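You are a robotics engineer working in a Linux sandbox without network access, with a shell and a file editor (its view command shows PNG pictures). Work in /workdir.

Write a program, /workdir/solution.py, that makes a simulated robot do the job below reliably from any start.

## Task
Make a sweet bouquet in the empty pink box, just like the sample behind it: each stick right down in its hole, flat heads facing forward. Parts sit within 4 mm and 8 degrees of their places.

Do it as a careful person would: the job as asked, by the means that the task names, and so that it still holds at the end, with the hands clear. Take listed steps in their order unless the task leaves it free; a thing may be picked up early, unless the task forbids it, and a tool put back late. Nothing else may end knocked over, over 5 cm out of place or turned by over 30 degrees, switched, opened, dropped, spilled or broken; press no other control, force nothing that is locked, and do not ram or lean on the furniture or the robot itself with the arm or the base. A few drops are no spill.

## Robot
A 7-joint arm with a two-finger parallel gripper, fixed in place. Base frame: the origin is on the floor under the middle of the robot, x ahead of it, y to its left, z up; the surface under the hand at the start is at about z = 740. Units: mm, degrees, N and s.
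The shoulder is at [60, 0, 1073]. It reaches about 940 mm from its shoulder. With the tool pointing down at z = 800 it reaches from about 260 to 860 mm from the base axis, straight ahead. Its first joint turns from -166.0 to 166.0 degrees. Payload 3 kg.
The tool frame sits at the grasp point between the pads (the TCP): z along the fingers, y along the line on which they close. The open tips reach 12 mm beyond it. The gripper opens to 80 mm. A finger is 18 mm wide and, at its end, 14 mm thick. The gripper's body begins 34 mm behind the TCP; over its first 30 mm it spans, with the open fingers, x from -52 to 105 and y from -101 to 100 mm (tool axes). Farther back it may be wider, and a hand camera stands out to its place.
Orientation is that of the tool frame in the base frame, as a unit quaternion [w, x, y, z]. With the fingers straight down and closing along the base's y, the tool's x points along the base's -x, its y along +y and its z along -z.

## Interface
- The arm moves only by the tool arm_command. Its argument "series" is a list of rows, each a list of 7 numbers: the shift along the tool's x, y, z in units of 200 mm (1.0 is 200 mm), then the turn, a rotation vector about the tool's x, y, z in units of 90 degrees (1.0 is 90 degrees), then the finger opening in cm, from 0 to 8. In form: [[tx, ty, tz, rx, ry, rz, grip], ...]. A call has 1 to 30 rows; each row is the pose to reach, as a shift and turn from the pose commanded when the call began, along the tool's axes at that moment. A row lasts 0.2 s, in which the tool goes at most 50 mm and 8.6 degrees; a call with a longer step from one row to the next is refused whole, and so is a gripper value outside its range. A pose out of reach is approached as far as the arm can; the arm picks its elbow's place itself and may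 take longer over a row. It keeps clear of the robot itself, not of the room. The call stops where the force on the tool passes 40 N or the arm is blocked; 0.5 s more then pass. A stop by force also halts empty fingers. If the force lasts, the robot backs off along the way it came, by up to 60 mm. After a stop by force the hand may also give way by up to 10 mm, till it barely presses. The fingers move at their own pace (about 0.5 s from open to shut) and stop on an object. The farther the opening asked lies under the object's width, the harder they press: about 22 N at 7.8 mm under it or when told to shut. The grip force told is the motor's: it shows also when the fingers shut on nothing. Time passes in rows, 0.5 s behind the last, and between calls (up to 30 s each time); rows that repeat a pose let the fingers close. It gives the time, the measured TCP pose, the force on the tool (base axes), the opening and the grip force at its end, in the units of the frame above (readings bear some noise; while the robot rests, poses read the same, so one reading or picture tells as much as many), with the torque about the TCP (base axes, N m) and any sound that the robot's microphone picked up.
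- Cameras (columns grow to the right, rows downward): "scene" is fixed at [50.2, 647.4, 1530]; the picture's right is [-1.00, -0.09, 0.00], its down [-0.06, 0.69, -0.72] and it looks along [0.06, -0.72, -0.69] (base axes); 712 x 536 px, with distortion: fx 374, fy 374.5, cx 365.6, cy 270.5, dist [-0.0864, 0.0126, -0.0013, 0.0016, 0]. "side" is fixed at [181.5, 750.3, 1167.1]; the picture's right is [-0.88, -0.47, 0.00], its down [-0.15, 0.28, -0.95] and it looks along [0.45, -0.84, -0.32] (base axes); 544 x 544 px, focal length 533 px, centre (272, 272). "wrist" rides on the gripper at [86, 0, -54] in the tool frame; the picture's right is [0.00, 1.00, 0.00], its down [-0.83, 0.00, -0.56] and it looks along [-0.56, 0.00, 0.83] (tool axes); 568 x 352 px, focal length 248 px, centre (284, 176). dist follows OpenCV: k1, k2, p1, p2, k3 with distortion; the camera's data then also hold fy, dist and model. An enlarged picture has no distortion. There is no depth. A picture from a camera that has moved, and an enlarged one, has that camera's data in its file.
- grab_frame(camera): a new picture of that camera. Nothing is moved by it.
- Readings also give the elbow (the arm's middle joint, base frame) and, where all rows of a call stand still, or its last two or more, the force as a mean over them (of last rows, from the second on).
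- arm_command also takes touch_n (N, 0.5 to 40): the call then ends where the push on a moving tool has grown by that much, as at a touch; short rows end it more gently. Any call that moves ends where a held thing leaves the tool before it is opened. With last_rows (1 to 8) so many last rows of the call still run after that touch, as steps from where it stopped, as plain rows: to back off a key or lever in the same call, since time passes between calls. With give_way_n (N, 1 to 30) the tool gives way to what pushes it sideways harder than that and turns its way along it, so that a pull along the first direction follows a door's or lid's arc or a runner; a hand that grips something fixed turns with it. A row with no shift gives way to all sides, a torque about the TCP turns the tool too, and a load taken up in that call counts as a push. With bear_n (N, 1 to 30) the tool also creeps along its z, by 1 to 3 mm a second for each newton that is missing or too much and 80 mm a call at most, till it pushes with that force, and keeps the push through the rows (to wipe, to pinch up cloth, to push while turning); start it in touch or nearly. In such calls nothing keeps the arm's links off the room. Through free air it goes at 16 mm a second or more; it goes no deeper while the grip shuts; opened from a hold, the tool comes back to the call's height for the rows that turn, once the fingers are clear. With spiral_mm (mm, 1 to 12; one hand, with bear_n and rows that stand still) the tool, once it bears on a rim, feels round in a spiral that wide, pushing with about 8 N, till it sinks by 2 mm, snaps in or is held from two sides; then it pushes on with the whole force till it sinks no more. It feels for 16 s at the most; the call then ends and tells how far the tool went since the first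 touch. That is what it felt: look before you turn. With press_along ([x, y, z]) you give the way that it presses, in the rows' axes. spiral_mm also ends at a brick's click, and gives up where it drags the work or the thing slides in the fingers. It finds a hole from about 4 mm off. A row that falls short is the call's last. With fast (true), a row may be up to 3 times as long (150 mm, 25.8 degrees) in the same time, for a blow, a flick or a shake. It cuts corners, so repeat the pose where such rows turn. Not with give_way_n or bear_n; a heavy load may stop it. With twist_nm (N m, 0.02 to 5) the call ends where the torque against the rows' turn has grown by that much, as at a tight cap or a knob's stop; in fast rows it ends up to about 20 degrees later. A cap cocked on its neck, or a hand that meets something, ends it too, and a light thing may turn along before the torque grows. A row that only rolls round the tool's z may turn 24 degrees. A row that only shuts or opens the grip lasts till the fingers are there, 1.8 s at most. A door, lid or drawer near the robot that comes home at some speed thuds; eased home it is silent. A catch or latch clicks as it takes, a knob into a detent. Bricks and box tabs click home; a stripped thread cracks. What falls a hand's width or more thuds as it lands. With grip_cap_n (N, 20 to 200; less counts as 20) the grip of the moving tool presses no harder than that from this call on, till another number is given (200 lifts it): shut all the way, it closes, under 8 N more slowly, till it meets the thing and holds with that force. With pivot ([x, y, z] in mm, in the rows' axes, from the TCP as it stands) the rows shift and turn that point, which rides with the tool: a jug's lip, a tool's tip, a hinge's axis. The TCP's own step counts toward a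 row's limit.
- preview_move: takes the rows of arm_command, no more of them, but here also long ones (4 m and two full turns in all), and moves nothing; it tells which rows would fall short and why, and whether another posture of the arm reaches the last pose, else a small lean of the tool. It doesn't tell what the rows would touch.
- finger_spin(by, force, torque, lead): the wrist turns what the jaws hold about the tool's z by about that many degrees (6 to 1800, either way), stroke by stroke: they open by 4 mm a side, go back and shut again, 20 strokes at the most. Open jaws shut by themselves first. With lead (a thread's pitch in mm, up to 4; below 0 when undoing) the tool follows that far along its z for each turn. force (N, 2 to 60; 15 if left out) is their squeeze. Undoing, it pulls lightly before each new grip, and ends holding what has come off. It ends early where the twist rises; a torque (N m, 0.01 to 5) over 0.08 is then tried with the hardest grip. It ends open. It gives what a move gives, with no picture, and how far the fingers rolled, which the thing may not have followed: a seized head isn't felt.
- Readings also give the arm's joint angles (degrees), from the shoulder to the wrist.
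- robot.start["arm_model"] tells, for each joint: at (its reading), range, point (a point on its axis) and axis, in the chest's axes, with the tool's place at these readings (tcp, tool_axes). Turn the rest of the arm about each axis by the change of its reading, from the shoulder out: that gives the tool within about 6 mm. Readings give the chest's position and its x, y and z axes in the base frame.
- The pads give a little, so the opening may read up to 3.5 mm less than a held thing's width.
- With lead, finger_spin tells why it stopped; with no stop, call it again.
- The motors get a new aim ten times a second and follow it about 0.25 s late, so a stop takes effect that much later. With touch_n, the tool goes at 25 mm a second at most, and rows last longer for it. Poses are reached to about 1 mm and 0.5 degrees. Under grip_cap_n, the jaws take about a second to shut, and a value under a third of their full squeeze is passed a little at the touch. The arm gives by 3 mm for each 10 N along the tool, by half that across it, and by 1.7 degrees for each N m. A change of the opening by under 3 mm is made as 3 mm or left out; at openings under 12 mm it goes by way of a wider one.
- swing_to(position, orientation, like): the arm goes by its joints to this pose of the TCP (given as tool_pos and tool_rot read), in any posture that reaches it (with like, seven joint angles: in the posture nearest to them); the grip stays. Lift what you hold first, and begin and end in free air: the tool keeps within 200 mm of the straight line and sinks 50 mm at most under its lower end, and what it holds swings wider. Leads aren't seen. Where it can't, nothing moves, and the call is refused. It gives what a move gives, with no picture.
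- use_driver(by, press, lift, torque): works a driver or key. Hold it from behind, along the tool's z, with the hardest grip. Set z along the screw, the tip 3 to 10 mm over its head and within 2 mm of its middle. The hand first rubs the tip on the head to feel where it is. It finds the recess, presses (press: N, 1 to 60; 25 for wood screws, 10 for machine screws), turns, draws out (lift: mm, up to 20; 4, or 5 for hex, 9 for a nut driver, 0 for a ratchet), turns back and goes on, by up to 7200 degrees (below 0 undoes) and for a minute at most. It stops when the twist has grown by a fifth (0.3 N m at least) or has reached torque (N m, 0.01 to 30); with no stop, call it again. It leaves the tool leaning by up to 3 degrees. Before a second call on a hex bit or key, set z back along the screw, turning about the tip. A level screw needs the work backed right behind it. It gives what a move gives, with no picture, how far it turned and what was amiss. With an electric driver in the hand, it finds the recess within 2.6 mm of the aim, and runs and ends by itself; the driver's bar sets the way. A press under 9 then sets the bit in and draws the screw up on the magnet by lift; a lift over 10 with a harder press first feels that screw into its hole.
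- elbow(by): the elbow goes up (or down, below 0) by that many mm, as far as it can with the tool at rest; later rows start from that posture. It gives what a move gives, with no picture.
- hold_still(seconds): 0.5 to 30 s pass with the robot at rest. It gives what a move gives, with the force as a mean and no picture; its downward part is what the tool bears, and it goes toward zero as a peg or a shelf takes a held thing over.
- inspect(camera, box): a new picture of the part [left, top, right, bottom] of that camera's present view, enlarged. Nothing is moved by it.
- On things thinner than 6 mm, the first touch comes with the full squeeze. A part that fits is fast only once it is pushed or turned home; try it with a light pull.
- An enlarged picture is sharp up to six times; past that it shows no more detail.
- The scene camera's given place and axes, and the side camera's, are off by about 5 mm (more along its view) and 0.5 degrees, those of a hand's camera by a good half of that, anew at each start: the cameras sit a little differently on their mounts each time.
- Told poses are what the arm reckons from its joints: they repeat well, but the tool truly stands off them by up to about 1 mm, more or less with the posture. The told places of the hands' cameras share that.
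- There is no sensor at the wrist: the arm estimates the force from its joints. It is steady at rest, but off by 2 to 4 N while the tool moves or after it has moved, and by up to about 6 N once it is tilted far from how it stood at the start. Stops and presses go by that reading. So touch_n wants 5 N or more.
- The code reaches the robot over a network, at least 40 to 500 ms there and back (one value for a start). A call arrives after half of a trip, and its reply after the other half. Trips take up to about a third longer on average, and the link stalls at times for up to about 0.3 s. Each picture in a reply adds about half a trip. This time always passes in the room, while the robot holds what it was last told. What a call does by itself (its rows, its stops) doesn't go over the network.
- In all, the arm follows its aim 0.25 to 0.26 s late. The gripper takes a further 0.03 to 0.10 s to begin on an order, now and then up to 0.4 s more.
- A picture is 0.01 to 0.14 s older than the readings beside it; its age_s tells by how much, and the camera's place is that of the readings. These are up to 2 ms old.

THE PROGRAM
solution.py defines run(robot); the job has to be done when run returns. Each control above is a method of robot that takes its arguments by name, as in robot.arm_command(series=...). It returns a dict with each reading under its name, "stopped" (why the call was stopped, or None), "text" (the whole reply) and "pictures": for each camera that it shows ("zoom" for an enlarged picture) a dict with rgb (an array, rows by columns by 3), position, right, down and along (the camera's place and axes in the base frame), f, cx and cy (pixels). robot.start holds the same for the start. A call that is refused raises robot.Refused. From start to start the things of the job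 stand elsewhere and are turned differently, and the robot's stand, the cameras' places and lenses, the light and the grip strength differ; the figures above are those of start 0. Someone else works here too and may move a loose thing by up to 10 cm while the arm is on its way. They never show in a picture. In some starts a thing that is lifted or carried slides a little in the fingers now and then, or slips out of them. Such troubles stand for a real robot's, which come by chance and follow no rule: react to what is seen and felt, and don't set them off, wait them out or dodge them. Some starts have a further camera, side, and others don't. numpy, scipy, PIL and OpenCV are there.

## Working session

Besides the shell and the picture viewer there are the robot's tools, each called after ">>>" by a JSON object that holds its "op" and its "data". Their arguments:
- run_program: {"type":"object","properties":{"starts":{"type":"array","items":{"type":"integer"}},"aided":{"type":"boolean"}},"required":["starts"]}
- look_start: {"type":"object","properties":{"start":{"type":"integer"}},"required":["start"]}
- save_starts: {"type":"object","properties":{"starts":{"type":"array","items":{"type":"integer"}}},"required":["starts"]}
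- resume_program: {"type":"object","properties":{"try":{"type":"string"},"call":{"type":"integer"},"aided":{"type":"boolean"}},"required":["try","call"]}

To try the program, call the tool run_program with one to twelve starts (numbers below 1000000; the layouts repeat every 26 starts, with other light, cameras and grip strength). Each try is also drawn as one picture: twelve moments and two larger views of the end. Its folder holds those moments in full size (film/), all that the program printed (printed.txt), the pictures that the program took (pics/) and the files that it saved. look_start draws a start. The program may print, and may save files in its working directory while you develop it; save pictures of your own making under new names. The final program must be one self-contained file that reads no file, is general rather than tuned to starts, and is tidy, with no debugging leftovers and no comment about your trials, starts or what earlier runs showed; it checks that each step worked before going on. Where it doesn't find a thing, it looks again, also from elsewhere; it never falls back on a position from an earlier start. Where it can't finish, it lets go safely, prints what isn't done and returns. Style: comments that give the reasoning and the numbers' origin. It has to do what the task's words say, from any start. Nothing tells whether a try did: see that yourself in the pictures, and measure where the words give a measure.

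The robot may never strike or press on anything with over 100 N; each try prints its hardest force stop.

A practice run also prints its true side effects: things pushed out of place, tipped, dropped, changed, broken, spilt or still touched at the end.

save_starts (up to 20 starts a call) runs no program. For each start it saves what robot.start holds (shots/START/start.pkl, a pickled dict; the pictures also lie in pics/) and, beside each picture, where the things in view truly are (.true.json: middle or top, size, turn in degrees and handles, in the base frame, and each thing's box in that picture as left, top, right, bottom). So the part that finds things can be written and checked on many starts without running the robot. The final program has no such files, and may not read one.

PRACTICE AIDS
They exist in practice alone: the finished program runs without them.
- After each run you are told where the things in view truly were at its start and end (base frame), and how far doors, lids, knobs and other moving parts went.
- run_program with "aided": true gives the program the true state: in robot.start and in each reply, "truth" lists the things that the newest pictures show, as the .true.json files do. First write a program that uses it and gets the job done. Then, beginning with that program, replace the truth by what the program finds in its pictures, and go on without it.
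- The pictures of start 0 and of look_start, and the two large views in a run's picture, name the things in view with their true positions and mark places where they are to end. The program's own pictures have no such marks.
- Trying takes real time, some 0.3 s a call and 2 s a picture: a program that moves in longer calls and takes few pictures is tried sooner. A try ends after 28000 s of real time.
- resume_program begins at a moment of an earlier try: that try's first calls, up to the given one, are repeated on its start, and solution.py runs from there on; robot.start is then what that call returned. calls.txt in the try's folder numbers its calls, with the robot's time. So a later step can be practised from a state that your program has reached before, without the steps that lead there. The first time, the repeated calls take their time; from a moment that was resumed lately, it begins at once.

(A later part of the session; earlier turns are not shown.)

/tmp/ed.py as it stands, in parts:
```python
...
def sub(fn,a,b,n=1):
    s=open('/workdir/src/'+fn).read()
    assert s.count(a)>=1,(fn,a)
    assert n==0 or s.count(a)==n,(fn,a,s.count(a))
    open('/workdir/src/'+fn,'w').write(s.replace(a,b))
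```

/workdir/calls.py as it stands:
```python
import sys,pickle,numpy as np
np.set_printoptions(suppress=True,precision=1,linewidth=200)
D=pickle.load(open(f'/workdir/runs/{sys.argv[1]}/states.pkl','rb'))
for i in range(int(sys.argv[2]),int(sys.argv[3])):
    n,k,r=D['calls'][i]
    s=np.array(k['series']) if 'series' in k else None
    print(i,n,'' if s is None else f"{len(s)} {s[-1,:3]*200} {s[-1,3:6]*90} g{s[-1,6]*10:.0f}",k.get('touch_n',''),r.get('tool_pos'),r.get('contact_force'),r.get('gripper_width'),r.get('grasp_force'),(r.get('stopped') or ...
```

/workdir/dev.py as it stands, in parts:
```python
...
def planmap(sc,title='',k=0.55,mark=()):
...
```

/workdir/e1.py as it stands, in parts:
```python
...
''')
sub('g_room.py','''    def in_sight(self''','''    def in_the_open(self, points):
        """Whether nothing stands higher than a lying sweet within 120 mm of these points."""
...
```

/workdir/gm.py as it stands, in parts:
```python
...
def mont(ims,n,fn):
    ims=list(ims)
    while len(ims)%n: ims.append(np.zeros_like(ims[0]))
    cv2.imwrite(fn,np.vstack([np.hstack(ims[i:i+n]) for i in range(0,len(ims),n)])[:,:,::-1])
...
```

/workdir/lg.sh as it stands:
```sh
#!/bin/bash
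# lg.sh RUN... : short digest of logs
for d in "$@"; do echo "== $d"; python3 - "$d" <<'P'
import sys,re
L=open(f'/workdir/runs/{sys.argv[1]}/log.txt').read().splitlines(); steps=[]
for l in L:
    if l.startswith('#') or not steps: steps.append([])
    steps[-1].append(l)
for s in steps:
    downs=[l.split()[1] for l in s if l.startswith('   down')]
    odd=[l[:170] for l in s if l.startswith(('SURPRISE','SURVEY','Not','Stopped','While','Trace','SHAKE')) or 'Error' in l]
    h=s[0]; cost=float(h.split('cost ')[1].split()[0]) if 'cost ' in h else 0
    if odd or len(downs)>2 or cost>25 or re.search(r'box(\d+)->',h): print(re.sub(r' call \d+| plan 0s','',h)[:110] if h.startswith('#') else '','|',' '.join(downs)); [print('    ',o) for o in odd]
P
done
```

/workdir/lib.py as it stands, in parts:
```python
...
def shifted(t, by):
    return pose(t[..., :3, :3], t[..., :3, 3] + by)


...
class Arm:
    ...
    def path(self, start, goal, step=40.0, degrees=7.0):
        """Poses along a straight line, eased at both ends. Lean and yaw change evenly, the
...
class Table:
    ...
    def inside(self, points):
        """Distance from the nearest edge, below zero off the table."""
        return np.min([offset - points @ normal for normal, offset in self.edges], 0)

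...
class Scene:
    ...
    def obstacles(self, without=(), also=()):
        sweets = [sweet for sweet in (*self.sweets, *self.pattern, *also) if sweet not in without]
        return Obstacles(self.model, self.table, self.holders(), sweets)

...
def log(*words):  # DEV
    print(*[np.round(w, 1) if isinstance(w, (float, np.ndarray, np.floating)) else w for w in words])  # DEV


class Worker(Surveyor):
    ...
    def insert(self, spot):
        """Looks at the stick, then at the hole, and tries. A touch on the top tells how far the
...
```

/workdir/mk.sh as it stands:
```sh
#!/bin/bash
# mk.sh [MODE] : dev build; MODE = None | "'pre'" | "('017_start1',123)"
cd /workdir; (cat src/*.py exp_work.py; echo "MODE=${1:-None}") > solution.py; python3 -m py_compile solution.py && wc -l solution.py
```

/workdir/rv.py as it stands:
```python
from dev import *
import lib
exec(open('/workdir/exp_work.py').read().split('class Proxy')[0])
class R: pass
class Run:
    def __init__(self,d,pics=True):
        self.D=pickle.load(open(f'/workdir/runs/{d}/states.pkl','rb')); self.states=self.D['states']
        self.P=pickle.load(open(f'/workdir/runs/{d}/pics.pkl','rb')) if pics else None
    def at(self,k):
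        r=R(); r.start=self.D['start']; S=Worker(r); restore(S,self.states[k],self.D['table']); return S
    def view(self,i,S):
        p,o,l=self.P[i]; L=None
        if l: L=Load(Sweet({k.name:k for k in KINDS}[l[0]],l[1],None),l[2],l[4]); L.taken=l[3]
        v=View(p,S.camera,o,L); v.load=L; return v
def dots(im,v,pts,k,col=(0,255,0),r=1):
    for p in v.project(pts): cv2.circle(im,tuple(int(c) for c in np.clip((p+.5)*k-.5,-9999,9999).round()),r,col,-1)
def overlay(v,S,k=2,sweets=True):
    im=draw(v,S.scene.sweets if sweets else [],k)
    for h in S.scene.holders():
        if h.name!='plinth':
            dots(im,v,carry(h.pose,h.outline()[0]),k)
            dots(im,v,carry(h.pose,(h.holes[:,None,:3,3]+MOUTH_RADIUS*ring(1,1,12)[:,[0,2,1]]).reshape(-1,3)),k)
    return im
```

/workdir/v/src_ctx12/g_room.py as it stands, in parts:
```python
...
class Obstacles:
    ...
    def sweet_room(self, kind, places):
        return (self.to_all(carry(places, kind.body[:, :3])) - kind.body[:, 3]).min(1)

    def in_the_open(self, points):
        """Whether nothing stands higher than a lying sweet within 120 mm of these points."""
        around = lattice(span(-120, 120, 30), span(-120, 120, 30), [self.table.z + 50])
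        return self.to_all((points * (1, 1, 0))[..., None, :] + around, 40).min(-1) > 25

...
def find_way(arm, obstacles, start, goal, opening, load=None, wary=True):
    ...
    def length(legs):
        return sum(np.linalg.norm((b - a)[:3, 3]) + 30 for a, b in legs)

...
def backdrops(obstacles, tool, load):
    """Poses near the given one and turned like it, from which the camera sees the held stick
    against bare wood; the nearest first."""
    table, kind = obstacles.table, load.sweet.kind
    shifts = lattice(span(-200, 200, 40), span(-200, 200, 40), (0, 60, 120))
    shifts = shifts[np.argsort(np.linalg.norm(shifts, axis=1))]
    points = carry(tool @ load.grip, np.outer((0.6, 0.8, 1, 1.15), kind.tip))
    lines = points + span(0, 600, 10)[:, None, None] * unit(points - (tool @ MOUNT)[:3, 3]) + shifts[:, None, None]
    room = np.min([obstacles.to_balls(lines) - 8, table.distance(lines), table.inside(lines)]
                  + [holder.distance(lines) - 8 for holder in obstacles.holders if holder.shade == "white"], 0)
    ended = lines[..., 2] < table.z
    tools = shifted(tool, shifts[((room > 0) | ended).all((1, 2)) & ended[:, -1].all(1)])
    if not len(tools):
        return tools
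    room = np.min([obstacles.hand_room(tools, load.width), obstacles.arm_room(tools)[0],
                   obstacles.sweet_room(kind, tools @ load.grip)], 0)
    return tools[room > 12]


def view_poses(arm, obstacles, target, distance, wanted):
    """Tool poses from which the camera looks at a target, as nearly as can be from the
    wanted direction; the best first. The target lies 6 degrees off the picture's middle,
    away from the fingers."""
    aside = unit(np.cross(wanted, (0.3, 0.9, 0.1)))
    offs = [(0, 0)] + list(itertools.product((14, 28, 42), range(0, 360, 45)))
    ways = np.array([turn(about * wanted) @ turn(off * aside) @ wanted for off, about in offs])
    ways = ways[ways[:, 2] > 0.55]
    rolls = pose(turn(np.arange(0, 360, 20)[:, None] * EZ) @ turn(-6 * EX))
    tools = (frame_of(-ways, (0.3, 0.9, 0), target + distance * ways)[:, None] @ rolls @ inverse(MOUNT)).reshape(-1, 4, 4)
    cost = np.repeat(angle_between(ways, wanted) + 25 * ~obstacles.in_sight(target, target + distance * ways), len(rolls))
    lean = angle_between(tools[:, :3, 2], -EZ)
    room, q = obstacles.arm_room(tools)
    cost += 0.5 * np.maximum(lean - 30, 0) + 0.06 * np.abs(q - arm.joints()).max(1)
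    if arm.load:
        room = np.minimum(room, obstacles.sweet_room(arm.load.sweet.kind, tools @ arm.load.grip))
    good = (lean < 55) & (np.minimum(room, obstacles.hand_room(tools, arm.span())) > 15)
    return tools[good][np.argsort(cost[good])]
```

>>> {"op": "run_program", "data": {"starts": [193,184,195,168,170,171], "aided": true}}

```text
start 193: the program ran to its end; ended at 1918 s after 863 calls; force stops 0; side effects: sb swirl14 on the floor; picture: runs/040_start193/film.png
truly, at the start (base frame, mm): bouquet box middle [550.0, 359.0, 762.0], turned 63.0 degrees; ball lollipop middle [244.0, 581.0, 785.0], turned -44.0 degrees; ball lollipop middle [351.0, 478.0, 785.0], turned -44.0 degrees; swirl lollipop middle [288.0, 625.0, 806.0], turned -44.0 degrees; bow pick middle [341.0, 574.0, 774.0], turned -44.0 degrees; swirl lollipop middle [394.0, 523.0, 806.0], turned -44.0 degrees; toffee pick middle [331.0, 668.0, 831.0], turned -44.0 degrees; star pick middle [384.0, 616.0, 828.0], turned -44.0 degrees; toffee pick middle [491.0, 557.0, 747.0], turned -174.0 degrees; ball lollipop middle [637.0, 201.0, 785.0], turned -45.0 degrees; ball lollipop middle [689.0, 149.0, 785.0], turned -45.0 degrees; ball lollipop middle [662.0, 35.0, 753.0], turned -55.0 degrees; swirl lollipop middle [637.0, 308.0, 746.0], turned 149.0 degrees; swirl lollipop middle [895.0, 162.0, 753.0], turned -46.0 degrees; star pick middle [725.0, 287.0, 828.0], turned -45.0 degrees; toffee pick middle [881.0, 176.0, 747.0], turned -175.0 degrees
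truly, at the end (base frame, mm): bouquet box middle [550.0, 360.0, 762.0], turned 63.0 degrees; ball lollipop middle [546.0, 317.0, 793.0], turned -83.0 degrees; ball lollipop middle [600.0, 423.0, 792.0], turned -122.0 degrees; swirl lollipop middle [525.0, 345.0, 815.0], turned -117.0 degrees; bow pick middle [593.0, 339.0, 783.0], turned -116.0 degrees; swirl lollipop middle [566.0, 428.0, 813.0], turned -117.0 degrees; toffee pick middle [487.0, 337.0, 839.0], turned -117.0 degrees; star pick middle [467.0, 298.0, 833.0], turned -117.0 degrees; toffee pick middle [509.0, 383.0, 840.0], turned 63.0 degrees; ball lollipop middle [565.0, 353.0, 794.0], turned -120.0 degrees; ball lollipop middle [529.0, 282.0, 792.0], turned -125.0 degrees; ball lollipop middle [583.0, 388.0, 793.0], turned 167.0 degrees; swirl lollipop middle [506.0, 306.0, 813.0], turned 63.0 degrees; swirl lollipop middle [379.0, 78.0, 6.0], turned 86.0 degrees; star pick middle [550.0, 463.0, 833.0], turned -117.0 degrees; toffee pick middle [530.0, 424.0, 839.0], turned 64.0 degrees
t 3343 MB 1054 pics 271 steps 30 surprises 1 unfilled [8] TRUE worst [45.9 10.   1. ] ['8:45.9/0'] Not done: the pink swirl for hole 8 is not in its place.

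start 184: the program ran to its end; ended at 1214 s after 554 calls; force stops 0; side effects: none; picture: runs/040_start184/film.png
truly, at the start (base frame, mm): bouquet box middle [646.0, 58.0, 762.0], turned 79.0 degrees; ball lollipop middle [523.0, 403.0, 785.0], turned -84.0 degrees; ball lollipop middle [541.0, 256.0, 785.0], turned -84.0 degrees; swirl lollipop middle [667.0, 488.0, 746.0], turned 72.0 degrees; bow pick middle [594.0, 337.0, 774.0], turned -83.0 degrees; swirl lollipop middle [602.0, 263.0, 806.0], turned -84.0 degrees; toffee pick middle [552.0, 322.0, 810.0], turned 117.0 degrees; star pick middle [654.0, 342.0, 828.0], turned -84.0 degrees; toffee pick middle [690.0, 245.0, 747.0], turned 121.0 degrees; ball lollipop middle [542.0, -108.0, 785.0], turned -90.0 degrees; ball lollipop middle [542.0, -182.0, 785.0], turned -90.0 degrees; ball lollipop middle [417.0, -237.0, 749.0], turned -10.0 degrees; swirl lollipop middle [606.0, -108.0, 806.0], turned -90.0 degrees; swirl lollipop middle [606.0, -256.0, 806.0], turned -90.0 degrees; star pick middle [665.0, -109.0, 828.0], turned -90.0 degrees; toffee pick middle [709.0, -354.0, 747.0], turned 127.0 degrees
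truly, at the end (base frame, mm): bouquet box middle [646.0, 58.0, 762.0], turned 79.0 degrees; ball lollipop middle [655.0, 16.0, 793.0], turned 87.0 degrees; ball lollipop middle [648.0, -23.0, 792.0], turned -44.0 degrees; swirl lollipop middle [635.0, 85.0, 815.0], turned -100.0 degrees; bow pick middle [693.0, 50.0, 783.0], turned -100.0 degrees; swirl lollipop middle [618.0, -6.0, 813.0], turned -100.0 degrees; toffee pick middle [591.0, 19.0, 839.0], turned 79.0 degrees; star pick middle [617.0, 158.0, 833.0], turned -101.0 degrees; toffee pick middle [602.0, 70.0, 840.0], turned 79.0 degrees; ball lollipop middle [663.0, 56.0, 794.0], turned 78.0 degrees; ball lollipop middle [677.0, 133.0, 792.0], turned 88.0 degrees; ball lollipop middle [669.0, 95.0, 793.0], turned 98.0 degrees; swirl lollipop middle [644.0, 128.0, 813.0], turned -100.0 degrees; swirl lollipop middle [627.0, 37.0, 815.0], turned 79.0 degrees; star pick middle [583.0, -24.0, 833.0], turned 80.0 degrees; toffee pick middle [610.0, 115.0, 839.0], turned 79.0 degrees
t 1079 MB 526 pics 139 steps 27 surprises 0 unfilled [] TRUE worst [4. 3. 1.] ['12:4.0/0'] The bouquet is made: 15 sweets stand as in the sample.

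start 195: the program ran to its end; ended at 1224 s after 572 calls; force stops 0; side effects: none; picture: runs/040_start195/film.png
truly, at the start (base frame, mm): bouquet box middle [633.0, -122.0, 762.0], turned -113.0 degrees; ball lollipop middle [542.0, 216.0, 785.0], turned -90.0 degrees; ball lollipop middle [544.0, 68.0, 785.0], turned -90.0 degrees; swirl lollipop middle [580.0, 330.0, 746.0], turned -61.0 degrees; bow pick middle [605.0, 142.0, 774.0], turned -90.0 degrees; swirl lollipop middle [606.0, 68.0, 806.0], turned -90.0 degrees; toffee pick middle [665.0, 215.0, 831.0], turned -90.0 degrees; star pick middle [665.0, 140.0, 828.0], turned -90.0 degrees; toffee pick middle [665.0, 68.0, 831.0], turned -90.0 degrees; ball lollipop middle [542.0, -296.0, 785.0], turned -91.0 degrees; ball lollipop middle [541.0, -370.0, 785.0], turned -91.0 degrees; ball lollipop middle [384.0, -378.0, 753.0], turned -87.0 degrees; swirl lollipop middle [698.0, -339.0, 774.0], turned 31.0 degrees; swirl lollipop middle [652.0, -542.0, 746.0], turned 107.0 degrees; star pick middle [665.0, -299.0, 828.0], turned -91.0 degrees; toffee pick middle [761.0, -364.0, 747.0], turned 6.0 degrees
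truly, at the end (base frame, mm): bouquet box middle [633.0, -122.0, 762.0], turned -113.0 degrees; ball lollipop middle [635.0, -78.0, 793.0], turned 157.0 degrees; ball lollipop middle [650.0, -43.0, 792.0], turned -109.0 degrees; swirl lollipop middle [658.0, -106.0, 815.0], turned 67.0 degrees; bow pick middle [589.0, -103.0, 783.0], turned 66.0 degrees; swirl lollipop middle [675.0, -66.0, 813.0], turned 67.0 degrees; toffee pick middle [696.0, -96.0, 839.0], turned -113.0 degrees; star pick middle [640.0, -225.0, 833.0], turned 67.0 degrees; toffee pick middle [676.0, -144.0, 840.0], turned 67.0 degrees; ball lollipop middle [617.0, -116.0, 794.0], turned 67.0 degrees; ball lollipop middle [588.0, -188.0, 792.0], turned 169.0 degrees; ball lollipop middle [603.0, -153.0, 793.0], turned -131.0 degrees; swirl lollipop middle [621.0, -191.0, 813.0], turned 67.0 degrees; swirl lollipop middle [639.0, -151.0, 815.0], turned -113.0 degrees; star pick middle [714.0, -56.0, 833.0], turned -114.0 degrees; toffee pick middle [657.0, -185.0, 839.0], turned 67.0 degrees
t 1123 MB 518 pics 147 steps 27 surprises 1 unfilled [] TRUE worst [3.3 4.  1. ] [] The bouquet is made: 15 sweets stand as in the sample.

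start 168: the program ran to its end; ended at 1115 s after 527 calls; force stops 0; side effects: none; picture: runs/040_start168/film.png
truly, at the start (base frame, mm): bouquet box middle [663.0, -102.0, 762.0], turned -86.0 degrees; ball lollipop middle [548.0, 205.0, 785.0], turned -93.0 degrees; ball lollipop middle [540.0, 57.0, 785.0], turned -93.0 degrees; swirl lollipop middle [608.0, 201.0, 806.0], turned -93.0 degrees; bow pick middle [605.0, 128.0, 774.0], turned -93.0 degrees; swirl lollipop middle [602.0, 54.0, 806.0], turned -93.0 degrees; toffee pick middle [874.0, 318.0, 747.0], turned -88.0 degrees; star pick middle [665.0, 123.0, 828.0], turned -93.0 degrees; toffee pick middle [661.0, 50.0, 831.0], turned -93.0 degrees; ball lollipop middle [542.0, -308.0, 785.0], turned -90.0 degrees; ball lollipop middle [542.0, -382.0, 785.0], turned -90.0 degrees; ball lollipop middle [501.0, -483.0, 753.0], turned -14.0 degrees; swirl lollipop middle [606.0, -308.0, 806.0], turned -90.0 degrees; swirl lollipop middle [606.0, -456.0, 806.0], turned -90.0 degrees; star pick middle [666.0, -309.0, 828.0], turned -90.0 degrees; toffee pick middle [698.0, -466.0, 747.0], turned 159.0 degrees
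truly, at the end (base frame, mm): bouquet box middle [663.0, -102.0, 762.0], turned -86.0 degrees; ball lollipop middle [649.0, -143.0, 793.0], turned -175.0 degrees; ball lollipop middle [641.0, -24.0, 792.0], turned -78.0 degrees; swirl lollipop middle [681.0, -125.0, 815.0], turned 94.0 degrees; bow pick middle [614.0, -105.0, 783.0], turned 94.0 degrees; swirl lollipop middle [674.0, -33.0, 813.0], turned 94.0 degrees; toffee pick middle [713.0, -147.0, 839.0], turned -86.0 degrees; star pick middle [716.0, -191.0, 833.0], turned -86.0 degrees; toffee pick middle [707.0, -50.0, 839.0], turned 94.0 degrees; ball lollipop middle [647.0, -104.0, 794.0], turned -179.0 degrees; ball lollipop middle [651.0, -182.0, 792.0], turned 113.0 degrees; ball lollipop middle [643.0, -62.0, 793.0], turned 110.0 degrees; swirl lollipop middle [683.0, -168.0, 813.0], turned -86.0 degrees; swirl lollipop middle [677.0, -76.0, 815.0], turned 94.0 degrees; star pick middle [704.0, -6.0, 833.0], turned 94.0 degrees; toffee pick middle [710.0, -101.0, 840.0], turned -86.0 degrees
t 1015 MB 452 pics 138 steps 26 surprises 2 unfilled [] TRUE worst [2.9 3.  0. ] [] The bouquet is made: 15 sweets stand as in the sample.

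start 170: the program ran to its end; ended at 981 s after 463 calls; force stops 0; side effects: none; picture: runs/040_start170/film.png
truly, at the start (base frame, mm): bouquet box middle [606.0, -21.0, 762.0], turned -86.0 degrees; ball lollipop middle [563.0, 340.0, 785.0], turned -95.0 degrees; ball lollipop middle [551.0, 192.0, 785.0], turned -95.0 degrees; swirl lollipop middle [624.0, 334.0, 806.0], turned -95.0 degrees; bow pick middle [618.0, 261.0, 774.0], turned -95.0 degrees; swirl lollipop middle [612.0, 187.0, 806.0], turned -95.0 degrees; toffee pick middle [685.0, 327.0, 831.0], turned -95.0 degrees; star pick middle [679.0, 254.0, 828.0], turned -95.0 degrees; toffee pick middle [707.0, 96.0, 747.0], turned -85.0 degrees; ball lollipop middle [519.0, -207.0, 785.0], turned -85.0 degrees; ball lollipop middle [525.0, -281.0, 785.0], turned -85.0 degrees; ball lollipop middle [531.0, -354.0, 785.0], turned -85.0 degrees; swirl lollipop middle [582.0, -202.0, 806.0], turned -85.0 degrees; swirl lollipop middle [594.0, -349.0, 806.0], turned -85.0 degrees; star pick middle [642.0, -198.0, 828.0], turned -85.0 degrees; toffee pick middle [817.0, -275.0, 747.0], turned 2.0 degrees
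truly, at the end (base frame, mm): bouquet box middle [606.0, -21.0, 762.0], turned -86.0 degrees; ball lollipop middle [592.0, -62.0, 793.0], turned -177.0 degrees; ball lollipop middle [595.0, -101.0, 792.0], turned 130.0 degrees; swirl lollipop middle [624.0, -44.0, 815.0], turned 94.0 degrees; bow pick middle [559.0, -25.0, 783.0], turned 94.0 degrees; swirl lollipop middle [619.0, 48.0, 813.0], turned 94.0 degrees; toffee pick middle [651.0, 31.0, 839.0], turned 94.0 degrees; star pick middle [659.0, -110.0, 833.0], turned 94.0 degrees; toffee pick middle [654.0, -22.0, 840.0], turned 93.0 degrees; ball lollipop middle [589.0, -23.0, 794.0], turned -86.0 degrees; ball lollipop middle [585.0, 57.0, 792.0], turned 106.0 degrees; ball lollipop middle [588.0, 18.0, 793.0], turned -54.0 degrees; swirl lollipop middle [627.0, -88.0, 813.0], turned 94.0 degrees; swirl lollipop middle [621.0, 4.0, 815.0], turned -87.0 degrees; star pick middle [648.0, 74.0, 833.0], turned 94.0 degrees; toffee pick middle [657.0, -67.0, 839.0], turned 94.0 degrees
t 997 MB 423 pics 116 steps 22 surprises 0 unfilled [] TRUE worst [4.1 3.  1. ] ['12:4.1/-1'] The bouquet is made: 15 sweets stand as in the sample.

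start 171: the program ran to its end; ended at 1117 s after 498 calls; force stops 0; side effects: none; picture: runs/040_start171/film.png
truly, at the start (base frame, mm): bouquet box middle [433.0, 459.0, 762.0], turned -173.0 degrees; ball lollipop middle [129.0, 679.0, 785.0], turned -44.0 degrees; ball lollipop middle [236.0, 576.0, 785.0], turned -44.0 degrees; swirl lollipop middle [173.0, 722.0, 806.0], turned -44.0 degrees; bow pick middle [226.0, 672.0, 774.0], turned -44.0 degrees; swirl lollipop middle [280.0, 621.0, 806.0], turned -44.0 degrees; toffee pick middle [216.0, 766.0, 831.0], turned -44.0 degrees; star pick middle [269.0, 714.0, 828.0], turned -44.0 degrees; toffee pick middle [321.0, 663.0, 831.0], turned -44.0 degrees; ball lollipop middle [531.0, 307.0, 785.0], turned -45.0 degrees; ball lollipop middle [583.0, 255.0, 785.0], turned -45.0 degrees; ball lollipop middle [635.0, 143.0, 753.0], turned 75.0 degrees; swirl lollipop middle [671.0, 345.0, 806.0], turned 135.0 degrees; swirl lollipop middle [680.0, 247.0, 806.0], turned -45.0 degrees; star pick middle [617.0, 395.0, 828.0], turned -45.0 degrees; toffee pick middle [807.0, 346.0, 747.0], turned 96.0 degrees
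truly, at the end (base frame, mm): bouquet box middle [433.0, 459.0, 762.0], turned -173.0 degrees; ball lollipop middle [391.0, 471.0, 793.0], turned -86.0 degrees; ball lollipop middle [353.0, 466.0, 792.0], turned 13.0 degrees; swirl lollipop middle [411.0, 441.0, 815.0], turned -173.0 degrees; bow pick middle [426.0, 508.0, 783.0], turned 8.0 degrees; swirl lollipop middle [368.0, 436.0, 813.0], turned -173.0 degrees; toffee pick middle [436.0, 412.0, 840.0], turned -173.0 degrees; star pick middle [347.0, 401.0, 833.0], turned -172.0 degrees; toffee pick middle [487.0, 418.0, 839.0], turned -173.0 degrees; ball lollipop middle [430.0, 476.0, 794.0], turned 9.0 degrees; ball lollipop middle [509.0, 485.0, 792.0], turned 15.0 degrees; ball lollipop middle [471.0, 480.0, 793.0], turned -130.0 degrees; swirl lollipop middle [503.0, 452.0, 813.0], turned -173.0 degrees; swirl lollipop middle [458.0, 446.0, 815.0], turned 7.0 degrees; star pick middle [531.0, 425.0, 833.0], turned 7.0 degrees; toffee pick middle [390.0, 407.0, 839.0], turned 7.0 degrees
t 930 MB 490 pics 126 steps 24 surprises 0 unfilled [] TRUE worst [2.9 3.  1. ] [] The bouquet is made: 15 sweets stand as in the sample.
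```

```bash
cd /workdir; ./lg.sh 040_start193 040_start195 040_start168 | cut -c1-170; n=$(grep -n "SURPRISE" runs/040_start193/log.txt | head -1 | cut -d: -f1); sed -n "$((n-22)),$((n+3))p" runs/040_start193/log.txt | cut -c1-180; grep "TRUE 12\|check 12" runs/040*/log.txt
```

```text
== 040_start193
 | 
     SURVEY None pics 0 34 290 s lacking [] ['blue swirl [658. 343. 746.] q0.81', 'yellow ball [642.  21. 754.] q0.73', 'orange toffee [486. 613. 747.] q0.58', 'orange to
#0 pic 34 plan 9s orange toffee DRAG [  5. -30.] lean 30 cost 78.1 | 
#1 pic 37 plan 7s orange toffee loose->stand 6 long tilt 90 lean 10,90 cost 31.1 | -1.5
#8 pic 68 plan 10s blue swirl DRAG [45. 78.] lean 0 cost 31.8 | 
#11 pic 79 plan 12s pink swirl loose->table None face tilt 60 lean 20,30 cost 85.6 | 20.4
#12 pic 82 plan 6s orange toffee DRAG [-138.  116.] lean 20 cost 32.7 | 
#13 pic 85 plan 5s pink swirl loose->box 7 face tilt 30 lean 50,26 cost 1.9 | 
     SURPRISE the arm was stopped on its way (stopped in row 11: the held thing left the tool; the commanded pose is now the measured one)
     SURVEY [290.3 252.9 923.4] pics 86 149 816 s lacking ['pink swirl'] ['blue swirl [704. 421. 746.] q0.72', 'orange toffee [751. 344. 747.] q0.82']
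#15 pic 156 blue swirl box9->box 9 face tilt 0 lean 13,12 cost 0.0 | -0.6
#17 pic 161 pink swirl box7->box 7 face tilt 0 lean 5,4 cost 0.0 | -0.7
#19 pic 166 blue swirl box6->box 6 face tilt 0 lean 14,12 cost 0.0 | 0.0
#25 pic 195 plan 3s orange toffee loose->stand 1 edge tilt 70 lean 20,70 cost 25.9 | 34.7 29.9 4.5 3.1
#27 pic 211 | 
     SURVEY pics 211 271 1156 s lacking ['pink swirl'] []
#28 pic 271 | 
     Not done: the pink swirl for hole 8 is not in its place.
== 040_start195
 | 
     SURVEY None pics 0 34 324 s lacking [] ['blue swirl [ 670. -358.  797.] q0.87', 'pink swirl [ 689. -531.  746.] q0.79', 'pink swirl [615. 350. 746.] q0.83', 'orange 
#1 pic 38 plan 3s orange toffee DRAG [16. 89.] lean 30 cost 44.8 | 
#2 pic 41 plan 5s orange toffee loose->stand 5 long tilt 90 lean 10,90 cost 26.2 | -1.3
#7 pic 61 plan 3s yellow ball loose->stand 7 ball tilt 90 lean 4,90 cost 12.9 | 
     SURPRISE a yellow ball did not come up (stopped in row 6: the held thing left the tool; the commanded pose is now the measured one)
     SURVEY [ 358.2 -378.7  753.4] pics 62 67 19 s lacking [] ['pink swirl [ 689. -531.  746.] q0.79', 'pink swirl [618. 351. 746.] q0.83', 'yellow ball [ 363. -384.  753
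#10 pic 78 plan 6s pink swirl DRAG [-23.  19.] lean 10 cost 36.4 | 
#12 pic 85 blue swirl box6->box 6 face tilt 0 lean 14,12 cost 0.0 | -0.2
#13 pic 86 plan 3s blue swirl stand6->box 9 face tilt 0 lean 2,12 cost 0.0 | 47.6 -2.1 -2.6
#23 pic 136 orange toffee box12->box 12 face tilt 0 lean 4,2 cost 0.0 | -0.1
== 040_start168
 | 
     SURVEY None pics 0 28 219 s lacking [] ['orange toffee [ 717. -414.  747.] q0.78', 'yellow ball [ 493. -507.  753.] q0.69', 'orange toffee [818. 315. 747.] q0.61']
#2 pic 36 plan 2s red ball stand6->box 1 ball tilt 30 lean 30,19 cost 1.0 | 
     SURPRISE the stand is no longer where it was
     SURVEY [604.4 127.4 775.8] pics 37 40 9 s lacking [] ['orange toffee [ 717. -414.  747.] q0.78', 'yellow ball [ 493. -507.  753.] q0.69', 'orange toffee [818. 315. 7
#9 pic 67 plan 4s orange toffee DRAG [-60. 104.] lean 20 cost 28.5 | 
#19 pic 109 plan 1s pink bow stand4->box 0 edge tilt 15 lean 15,15 cost 3.5 | 
     SURPRISE a pink bow did not come up (stopped in row 5: the held thing left the tool; the commanded pose is now the measured one)
     SURVEY [604.5 127.5 792.8] pics 110 113 11 s lacking [] ['orange toffee [760. 414. 747.] q0.81']
   down -0.6 False [-0.4 -1.6  6.4]
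   sight 72.5 [0.  1.1 0. ] [ 0.4  0.3 -0.2]
      TRUE moved toffee pick [350.0, 480.0, 831.0] yaw 136.0 tilt 1 189
#11 call 283 pic 79 plan 12s pink swirl loose->table None face tilt 60 lean 20,30 cost 85.6
   sight 100.0 [ 0.2 -0.6  0. ] [0.1 0.2 0. ]
   shut True 12.2 12.0 [ 1.  -2.   0.9] [-0.1 -0.1 -1. ]
      stop 22.9 [-0.6 -0.6  3.6]
   down 20.4 True [ 0.8 -3.9 12.9]
      settle 33.9 27.3
   lies [-7.5  0.6 -0.3] 10.3 49.8
      TRUE moved swirl lollipop [-7.0, 581.0, 753.0] yaw 174.0 tilt 80 303
      TRUE moved toffee pick [885.0, 178.0, 747.0] yaw -173.0 tilt 90 4
#12 call 303 pic 82 plan 6s orange toffee DRAG [-138.  116.] lean 20 cost 32.7
   sight 92.3 [ 1.9  1.1 -0. ] [-0.1  1.6 -0. ]
   press [ 0.8 -0.1  0.3]
   dragged [-137.   115.3    0.5] None [ 3.6 -4.3  6.6]
      settle 32.7 32.5
   lies [ 8.3 -4.7 -0. ] 1.8 82.5
      TRUE moved toffee pick [777.0, 296.0, 747.0] yaw -150.0 tilt 90 160
#13 call 318 pic 85 plan 5s pink swirl loose->box 7 face tilt 30 lean 50,26 cost 1.9
   sight 97.5 [-1.3 -0.3  0. ] [0.3 0.  0.1]
   shut True 12.2 12.0 [ 0.3 -0.9  3.5] [-0.3  0.1 -0.9]
SURPRISE the arm was stopped on its way (stopped in row 11: the held thing left the tool; the commanded pose is now the measured one)
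      settle 47.1 10.8
      settle 42.0 8.4
      settle 30.8 30.8
runs/040_start168/log.txt:   check 12 78.3 [ 1.   0.2 -0.1] -0.8
runs/040_start168/log.txt:   TRUE 12 orange toffee [ 2.1 -0.   0. ] tilt 2.0 yaw 0.0
runs/040_start170/log.txt:   check 12 78.3 [ 1.9  0.1 -0.3] -1.1
runs/040_start170/log.txt:   check 12 76.7 [ 2.1  0.1 -0.6] -1.6
runs/040_start170/log.txt:   TRUE 12 orange toffee [4.  0.8 0. ] tilt 3.0 yaw -1.0
runs/040_start171/log.txt:   check 12 62.5 [ 2.4 -3.1 -0.3] -1.7
runs/040_start171/log.txt:   check 12 69.2 [ 2.5 -0.4 -0.1] -1.8
runs/040_start171/log.txt:   check 12 65.0 [ 2.5 -0.3 -0.3] -1.5
runs/040_start171/log.txt:   TRUE 12 orange toffee [2.8 0.  0. ] tilt 3.0 yaw 0.0
runs/040_start184/log.txt:   check 12 60.0 [ 2.2 -2.3 -0.1] -1.5
runs/040_start184/log.txt:   check 12 63.3 [ 2.5 -2.4 -0.2] -1.5
runs/040_start184/log.txt:   TRUE 12 orange toffee [ 3.7 -1.5  0. ] tilt 3.0 yaw 0.0
runs/040_start193/log.txt:   check 12 58.3 [ 0.4 -0.9 -0.1] -2.3
runs/040_start193/log.txt:   check 12 61.7 [ 0.8 -0.9 -0.2] -2.4
runs/040_start193/log.txt:   TRUE 12 orange toffee [ 2.2 -0.   0. ] tilt 2.0 yaw 0.0
runs/040_start195/log.txt:   check 12 79.6 [ 2.5 -5.4 -0.3] -1.0
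runs/040_start195/log.txt:   check 12 73.3 [ 2.4  1.4 -0.2] -1.9
runs/040_start195/log.txt:   check 12 80.0 [ 2.6  1.3 -0.4] -1.2
runs/040_start195/log.txt:   TRUE 12 orange toffee [3.1 1.2 0. ] tilt 3.0 yaw 0.0
```

```bash
cd /workdir && python3 calls.py 040_start193 322 331 | cut -c1-200; cat > /tmp/t8.py <<'E'
import sys; sys.path.insert(0,'/workdir')
from rv import *
R_=Run('040_start193',False); S=R_.at(13)
print(S.scene.table.inside(np.array([290.3,252.9,923.4])))
mont([planmap(S.scene,'193',.9)],1)
# exposure statistics: time spent carrying by distance from the edge and height
rows=[];slips=[]
for d in sorted(glob.glob('runs/0[34]*/states.pkl')):
    d=d.split('/')[1]
    if d[:3] in('038','033','030'): continue
    try: R_=Run(d,False); T=R_.at(0).scene.table
    except Exception as e: continue
    C=R_.D['calls']; prev=None; t0=0
    for n,k,r in C:
        if 'tool_pos' not in r: continue
        if prev is not None and prev['grasp_force']>5 and prev['gripper_width']>1.5:
            for s in np.linspace(0,1,5):
                p=np.array(prev['tool_pos'])*(1-s)+s*np.array(r['tool_pos']); rows.append((T.inside(p),p[2],(r['time']-prev['time'])/5))
        else: t0=r['time']
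        if r.get('stopped') and 'left the tool' in r['stopped']: print(d,'inside',T.inside(np.array(r['tool_pos'])).round(),'z',r['tool_pos'][2],'held s',round(r['time']-t0,1),'w',prev['gripper_width'],r['gripper_width'])
        prev=r
A=np.array(rows); print(A[:,2].sum())
for lo,hi in ((-999,0),(0,50),(50,100),(100,150),(150,200),(200,999)):
    m=(A[:,0]>=lo)&(A[:,0]<hi); print(lo,hi,[round(100*A[m&(A[:,1]>=a)&(A[:,1]<b),2].sum()/A[:,2].sum(),1) for a,b in ((0,850),(850,950),(950,1020),(1020,2000))])
E
python3 /tmp/t8.py
```

```text
322 grab_frame   None None None None  []
323 arm_command 3 [ 0.8 -0.   1.2] [ 0.1 -0.2 -0.2] g20  [84.2, 582.6, 802.9] [-1.7, -1.6, 1.8] 20.1 0.0  []
324 arm_command 23 [-0.1 -0.1 60.1] [ 0.  -0.1 -0.1] g20 8.0 [37.5, 581.1, 763.9] [0.4, -0.7, 3.4] 20.1 0.0  []
325 arm_command 1 [0. 0. 0.] [0. 0. 0.] g0  [37.6, 581.2, 764.0] [0.3, -0.9, 3.5] 12.2 40.5  []
326 arm_command 6 [ 39.8  -2.5 -33.4] [0. 0. 0.] g0  [38.0, 580.8, 816.1] [-1.8, -0.7, 0.8] 12.2 41.1  []
327 arm_command 30 [ -68.  -241.  -185.4] [  46.8   -0.9 -161.1] g0  [221.5, 341.5, 894.1] [0.3, 0.3, 0.4] 12.2 41.2  []
328 arm_command 14 [ 91.3  93.5 -49.1] [ -8.2  13.1 -74.6] g0  [290.3, 252.9, 923.4] [-2.7, -0.4, 1.4] 0.0 31.0 stopped in row 11: the held thing left t []
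329 arm_command 4 [-11.7  -0.7 -75.7] [-0.  0.  0.] g0  [290.1, 252.3, 1000.4] [-0.6, 0.3, 0.2] 0.0 32.4  []
330 arm_command 9 [  9.6 -66.6 -80.4] [ -8.9  22.4 -20.9] g0  [252.7, 310.4, 1078.3] [2.8, -0.8, -0.6] 0.0 31.5  []
99.18662325404813
031_start124 inside 112.0 z 819.5 held s 10.7 w 25.8 0.0
032_start24 inside 142.0 z 822.4 held s 3.8 w 25.7 0.0
032_start24 inside 361.0 z 901.0 held s 1.7 w 12.1 0.0
037_start158 inside 216.0 z 901.4 held s 5.6 w 25.7 0.0
037_start158 inside 359.0 z 954.7 held s 90.7 w 31.7 0.0
037_start159 inside 202.0 z 772.2 held s 1.1 w 2.3 0.0
037_start159 inside 203.0 z 768.6 held s 1.2 w 2.3 0.0
037_start163 inside 234.0 z 947.4 held s 1.7 w 14.1 0.0
037_start163 inside 169.0 z 817.0 held s 9.3 w 3.2 0.0
037_start177 inside 190.0 z 938.8 held s 4.1 w 38.5 0.0
037_start177 inside 232.0 z 904.5 held s 1.5 w 12.1 0.0
037_start177 inside 359.0 z 973.8 held s 3.9 w 14.1 0.0
039_start157 inside 390.0 z 867.5 held s 18.4 w 38.2 11.4
039_start157 inside 389.0 z 944.5 held s 1.8 w 14.0 0.0
039_start167 inside 325.0 z 912.0 held s 1.5 w 12.0 0.0
040_start168 inside 371.0 z 840.3 held s 1.4 w 44.6 0.0
040_start193 inside 99.0 z 923.4 held s 11.9 w 12.2 0.0
040_start195 inside 122.0 z 808.1 held s 1.6 w 25.1 0.0
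17591.4
-999 0 [np.float64(0.0), np.float64(0.0), np.float64(0.0), np.float64(0.0)]
0 50 [np.float64(0.1), np.float64(0.0), np.float64(0.0), np.float64(0.0)]
50 100 [np.float64(0.6), np.float64(0.1), np.float64(0.0), np.float64(0.0)]
100 150 [np.float64(3.7), np.float64(1.0), np.float64(0.1), np.float64(0.4)]
150 200 [np.float64(1.8), np.float64(5.0), np.float64(0.3), np.float64(0.6)]
200 999 [np.float64(13.6), np.float64(59.9), np.float64(8.2), np.float64(4.6)]
```

View /workdir/v/a.png

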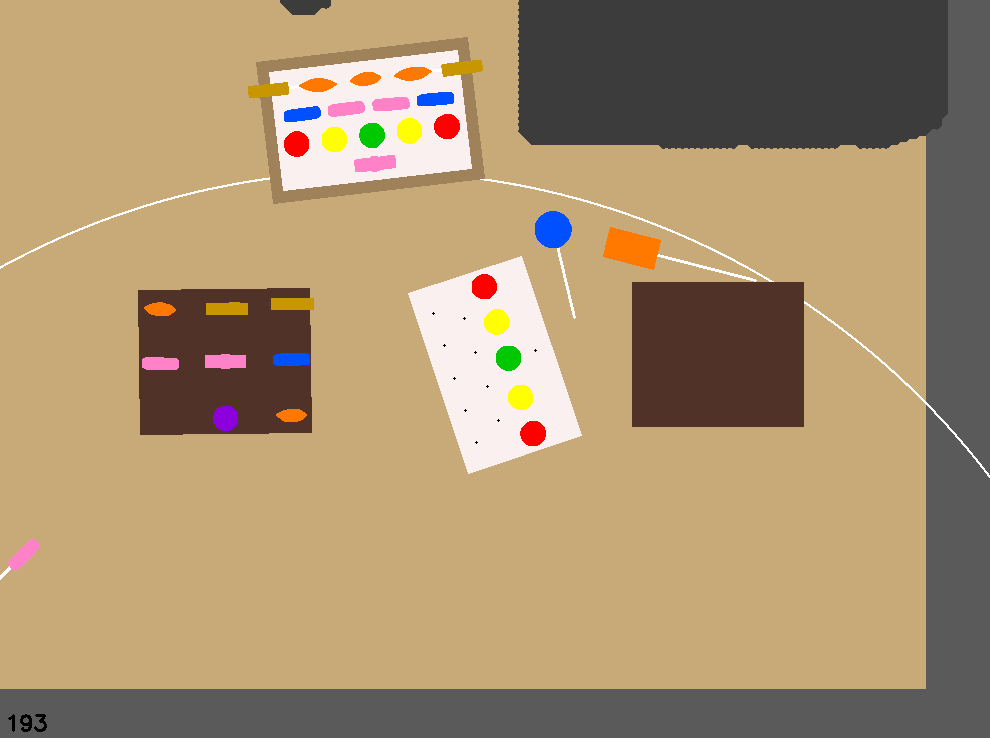

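```bash
cd /workdir && python3 - <<'E'
from ed import *
sub('g_room.py','''    def in_the_open(self, points):''','''    def brink(self, tools):
        """By how much a held sweet is too near the table's edge: if it slips out, it may bounce
        and roll about as far as it falls."""
        return np.maximum(tools[..., 2, 3] - self.table.z - self.table.inside(tools[..., :3, 3]), 0)

    def in_the_open(self, points):''')
sub('g_room.py','''        return sum(np.linalg.norm((b - a)[:3, 3]) + 30 for a, b in legs)''','''        return sum(np.linalg.norm((b - a)[:3, 3]) + 30 + 3 * obstacles.brink(b) * bool(load) for a, b in legs)''')
sub('g_room.py','''    shifts = shifts[np.argsort(np.linalg.norm(shifts, axis=1))]''','''    shifts = shifts[obstacles.brink(shifted(tool, shifts)) < obstacles.brink(tool) + 20]
    shifts = shifts[np.argsort(np.linalg.norm(shifts, axis=1))]''')
sub('g_room.py','''        room = np.minimum(room, obstacles.sweet_room(arm.load.sweet.kind, tools @ arm.load.grip))
    good =''','''        room = np.minimum(room, obstacles.sweet_room(arm.load.sweet.kind, tools @ arm.load.grip))
        cost += obstacles.brink(tools) / 5
    good =''')
import glob,re,numpy as np
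D={}
for f in sorted(glob.glob('runs/0[234]*/log.txt')):
    if int(f[5:8])<27: continue
    for l in open(f):
        m=re.match(r'\s+TRUE (\d+) \w+ \w+ \[(.*)\] tilt (\S+) yaw (\S+)',l)
        if m:
            v=[float(x) for x in m[2].split()]+[float(m[3]),float(m[4])]
            if np.abs(v[:3]).max()<10: D.setdefault(int(m[1]),[]).append(v)
np.set_printoptions(precision=2,suppress=True,linewidth=150)
for h in sorted(D): A=np.array(D[h]); print(h,len(A),A.mean(0),A.std(0),np.linalg.norm(A[:,:3],axis=1).max().round(1))
A=np.array(D[12])
for t in (0,1,2,3,4): m=A[:,3]==t; print(t,m.sum(),A[m].mean(0) if m.any() else '',A[m].std(0) if m.any() else '')
print(np.sort(A[:,0])); print(np.sort(A[:,1]))
E
grep -n "PLAY\|TIP_RADIUS =" src/c_things.py; grep -n "def bouquet_box" -A16 src/c_things.py
```

```text
0 49 [ 0.58 -0.05  0.5   2.22 -0.04] [0.47 0.69 0.   1.13 0.64] 1.8
1 51 [-0.72 -0.16 -1.8   2.35  0.  ] [0.43 0.58 0.   0.48 0.  ] 2.6
2 52 [-1.1  -0.13 -1.    3.04  0.  ] [0.43 0.76 0.   0.19 0.  ] 2.7
3 52 [1.11 0.02 0.   3.   0.  ] [0.51 1.03 0.   0.73 0.  ] 2.5
4 51 [ 1.15 -0.11 -1.    2.96  0.  ] [0.36 0.74 0.   0.28 0.  ] 2.7
5 52 [ 0.68 -0.05 -1.8   2.37  0.  ] [0.39 0.72 0.   0.48 0.  ] 2.5
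6 50 [-1.76 -0.1  -1.3   2.    0.1 ] [0.41 0.61 0.   0.   0.41] 3.0
7 50 [-2.11 -0.02  0.1   2.98  0.06] [0.39 0.73 0.   0.32 0.51] 3.4
8 48 [ 2.22 -0.01  0.1   3.   -0.04] [0.36 0.84 0.   0.   0.54] 3.3
9 50 [ 1.62 -0.1  -1.3   2.    0.12] [0.35 0.61 0.   0.   0.59] 2.8
10 50 [-1.22 -0.23 -1.8   1.    0.06] [0.39 0.67 0.   0.   0.47] 2.9
11 50 [-2.45 -0.01 -0.4   2.3   0.08] [0.38 0.51 0.   0.   0.39] 3.3
12 50 [ 3.22 -0.06  0.    2.76  0.  ] [0.55 0.8  0.   0.51 0.45] 4.3
13 48 [ 2.5  -0.03 -0.4   2.3   0.04] [0.38 0.7  0.   0.   0.29] 3.3
14 49 [ 1.27 -0.1  -1.8   1.    0.12] [0.44 0.58 0.   0.   0.43] 3.0
0 0  
1 2 [2.15 0.7  0.   1.   0.  ] [0.15 0.3  0.   0.   0.  ]
2 8 [ 2.44 -0.09  0.    2.    0.12] [0.3  0.44 0.   0.   0.33]
3 40 [ 3.43 -0.1   0.    3.   -0.03] [0.36 0.85 0.   0.   0.47]
4 0  
[2.  2.1 2.2 2.2 2.3 2.3 2.5 2.5 2.6 2.6 2.8 2.9 3.  3.  3.  3.  3.1 3.1 3.1 3.1 3.1 3.1 3.2 3.3 3.3 3.3 3.3 3.4 3.4 3.4 3.4 3.5 3.5 3.6 3.6 3.6 3.7
 3.7 3.7 3.7 3.7 3.7 3.8 3.8 3.8 3.9 3.9 4.  4.  4.1]
[-1.8 -1.5 -1.4 -1.3 -1.3 -1.2 -1.1 -1.1 -1.  -0.7 -0.6 -0.5 -0.5 -0.4 -0.4 -0.4 -0.4 -0.4 -0.3 -0.3 -0.3 -0.2 -0.1 -0.1  0.   0.  -0.   0.  -0.
  0.1  0.1  0.3  0.3  0.4  0.4  0.4  0.4  0.4  0.5  0.5  0.5  0.6  0.7  0.8  0.9  1.   1.2  1.2  1.7  1.7]
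8:TIP_RADIUS = 1.7
12:PLAY = 2.6                  # degrees by which a stick can lean toward each side of its square hole
131:def bouquet_box(name, upright=0.0):
132-    """Each hole as x, y and the angle by which it fans out sideways (the sample's sticks)."""
133-    rows = {-48: [(0, 0)], -16: [(0, 0), (38, 7), (76, 14)], 16: [(20, 4), (60, 12)],
134-            47: [(0, 0), (38, 8.7), (76, 17)]}
135-    holes = sorted({(side * x, y, side * fan or upright) for y, row in rows.items() for x, fan in row
136-                    for side in (-1, 1)}, key=lambda hole: (hole[1], hole[0]))
137-    return Holder(name, (210, 132, 45), holes, "white")
138-
139-
140-def stand():
141-    holes = [(x, y, 0) for y in (-61.7, 0, 61.7) for x in (-74, 0, 74)]
142-    return Holder("stand", (190, 160, 36), holes, "dark")
143-
144-
145-def plinth(sample):
146-    block = Holder("plinth", (236, 158, PLINTH_HEIGHT), [], "wood")
147-    block.pose = shifted(sample.pose, -sample.size[2] * EZ)
```

```bash
cd /workdir; ./mk.sh
```

```text
2906 solution.py
```

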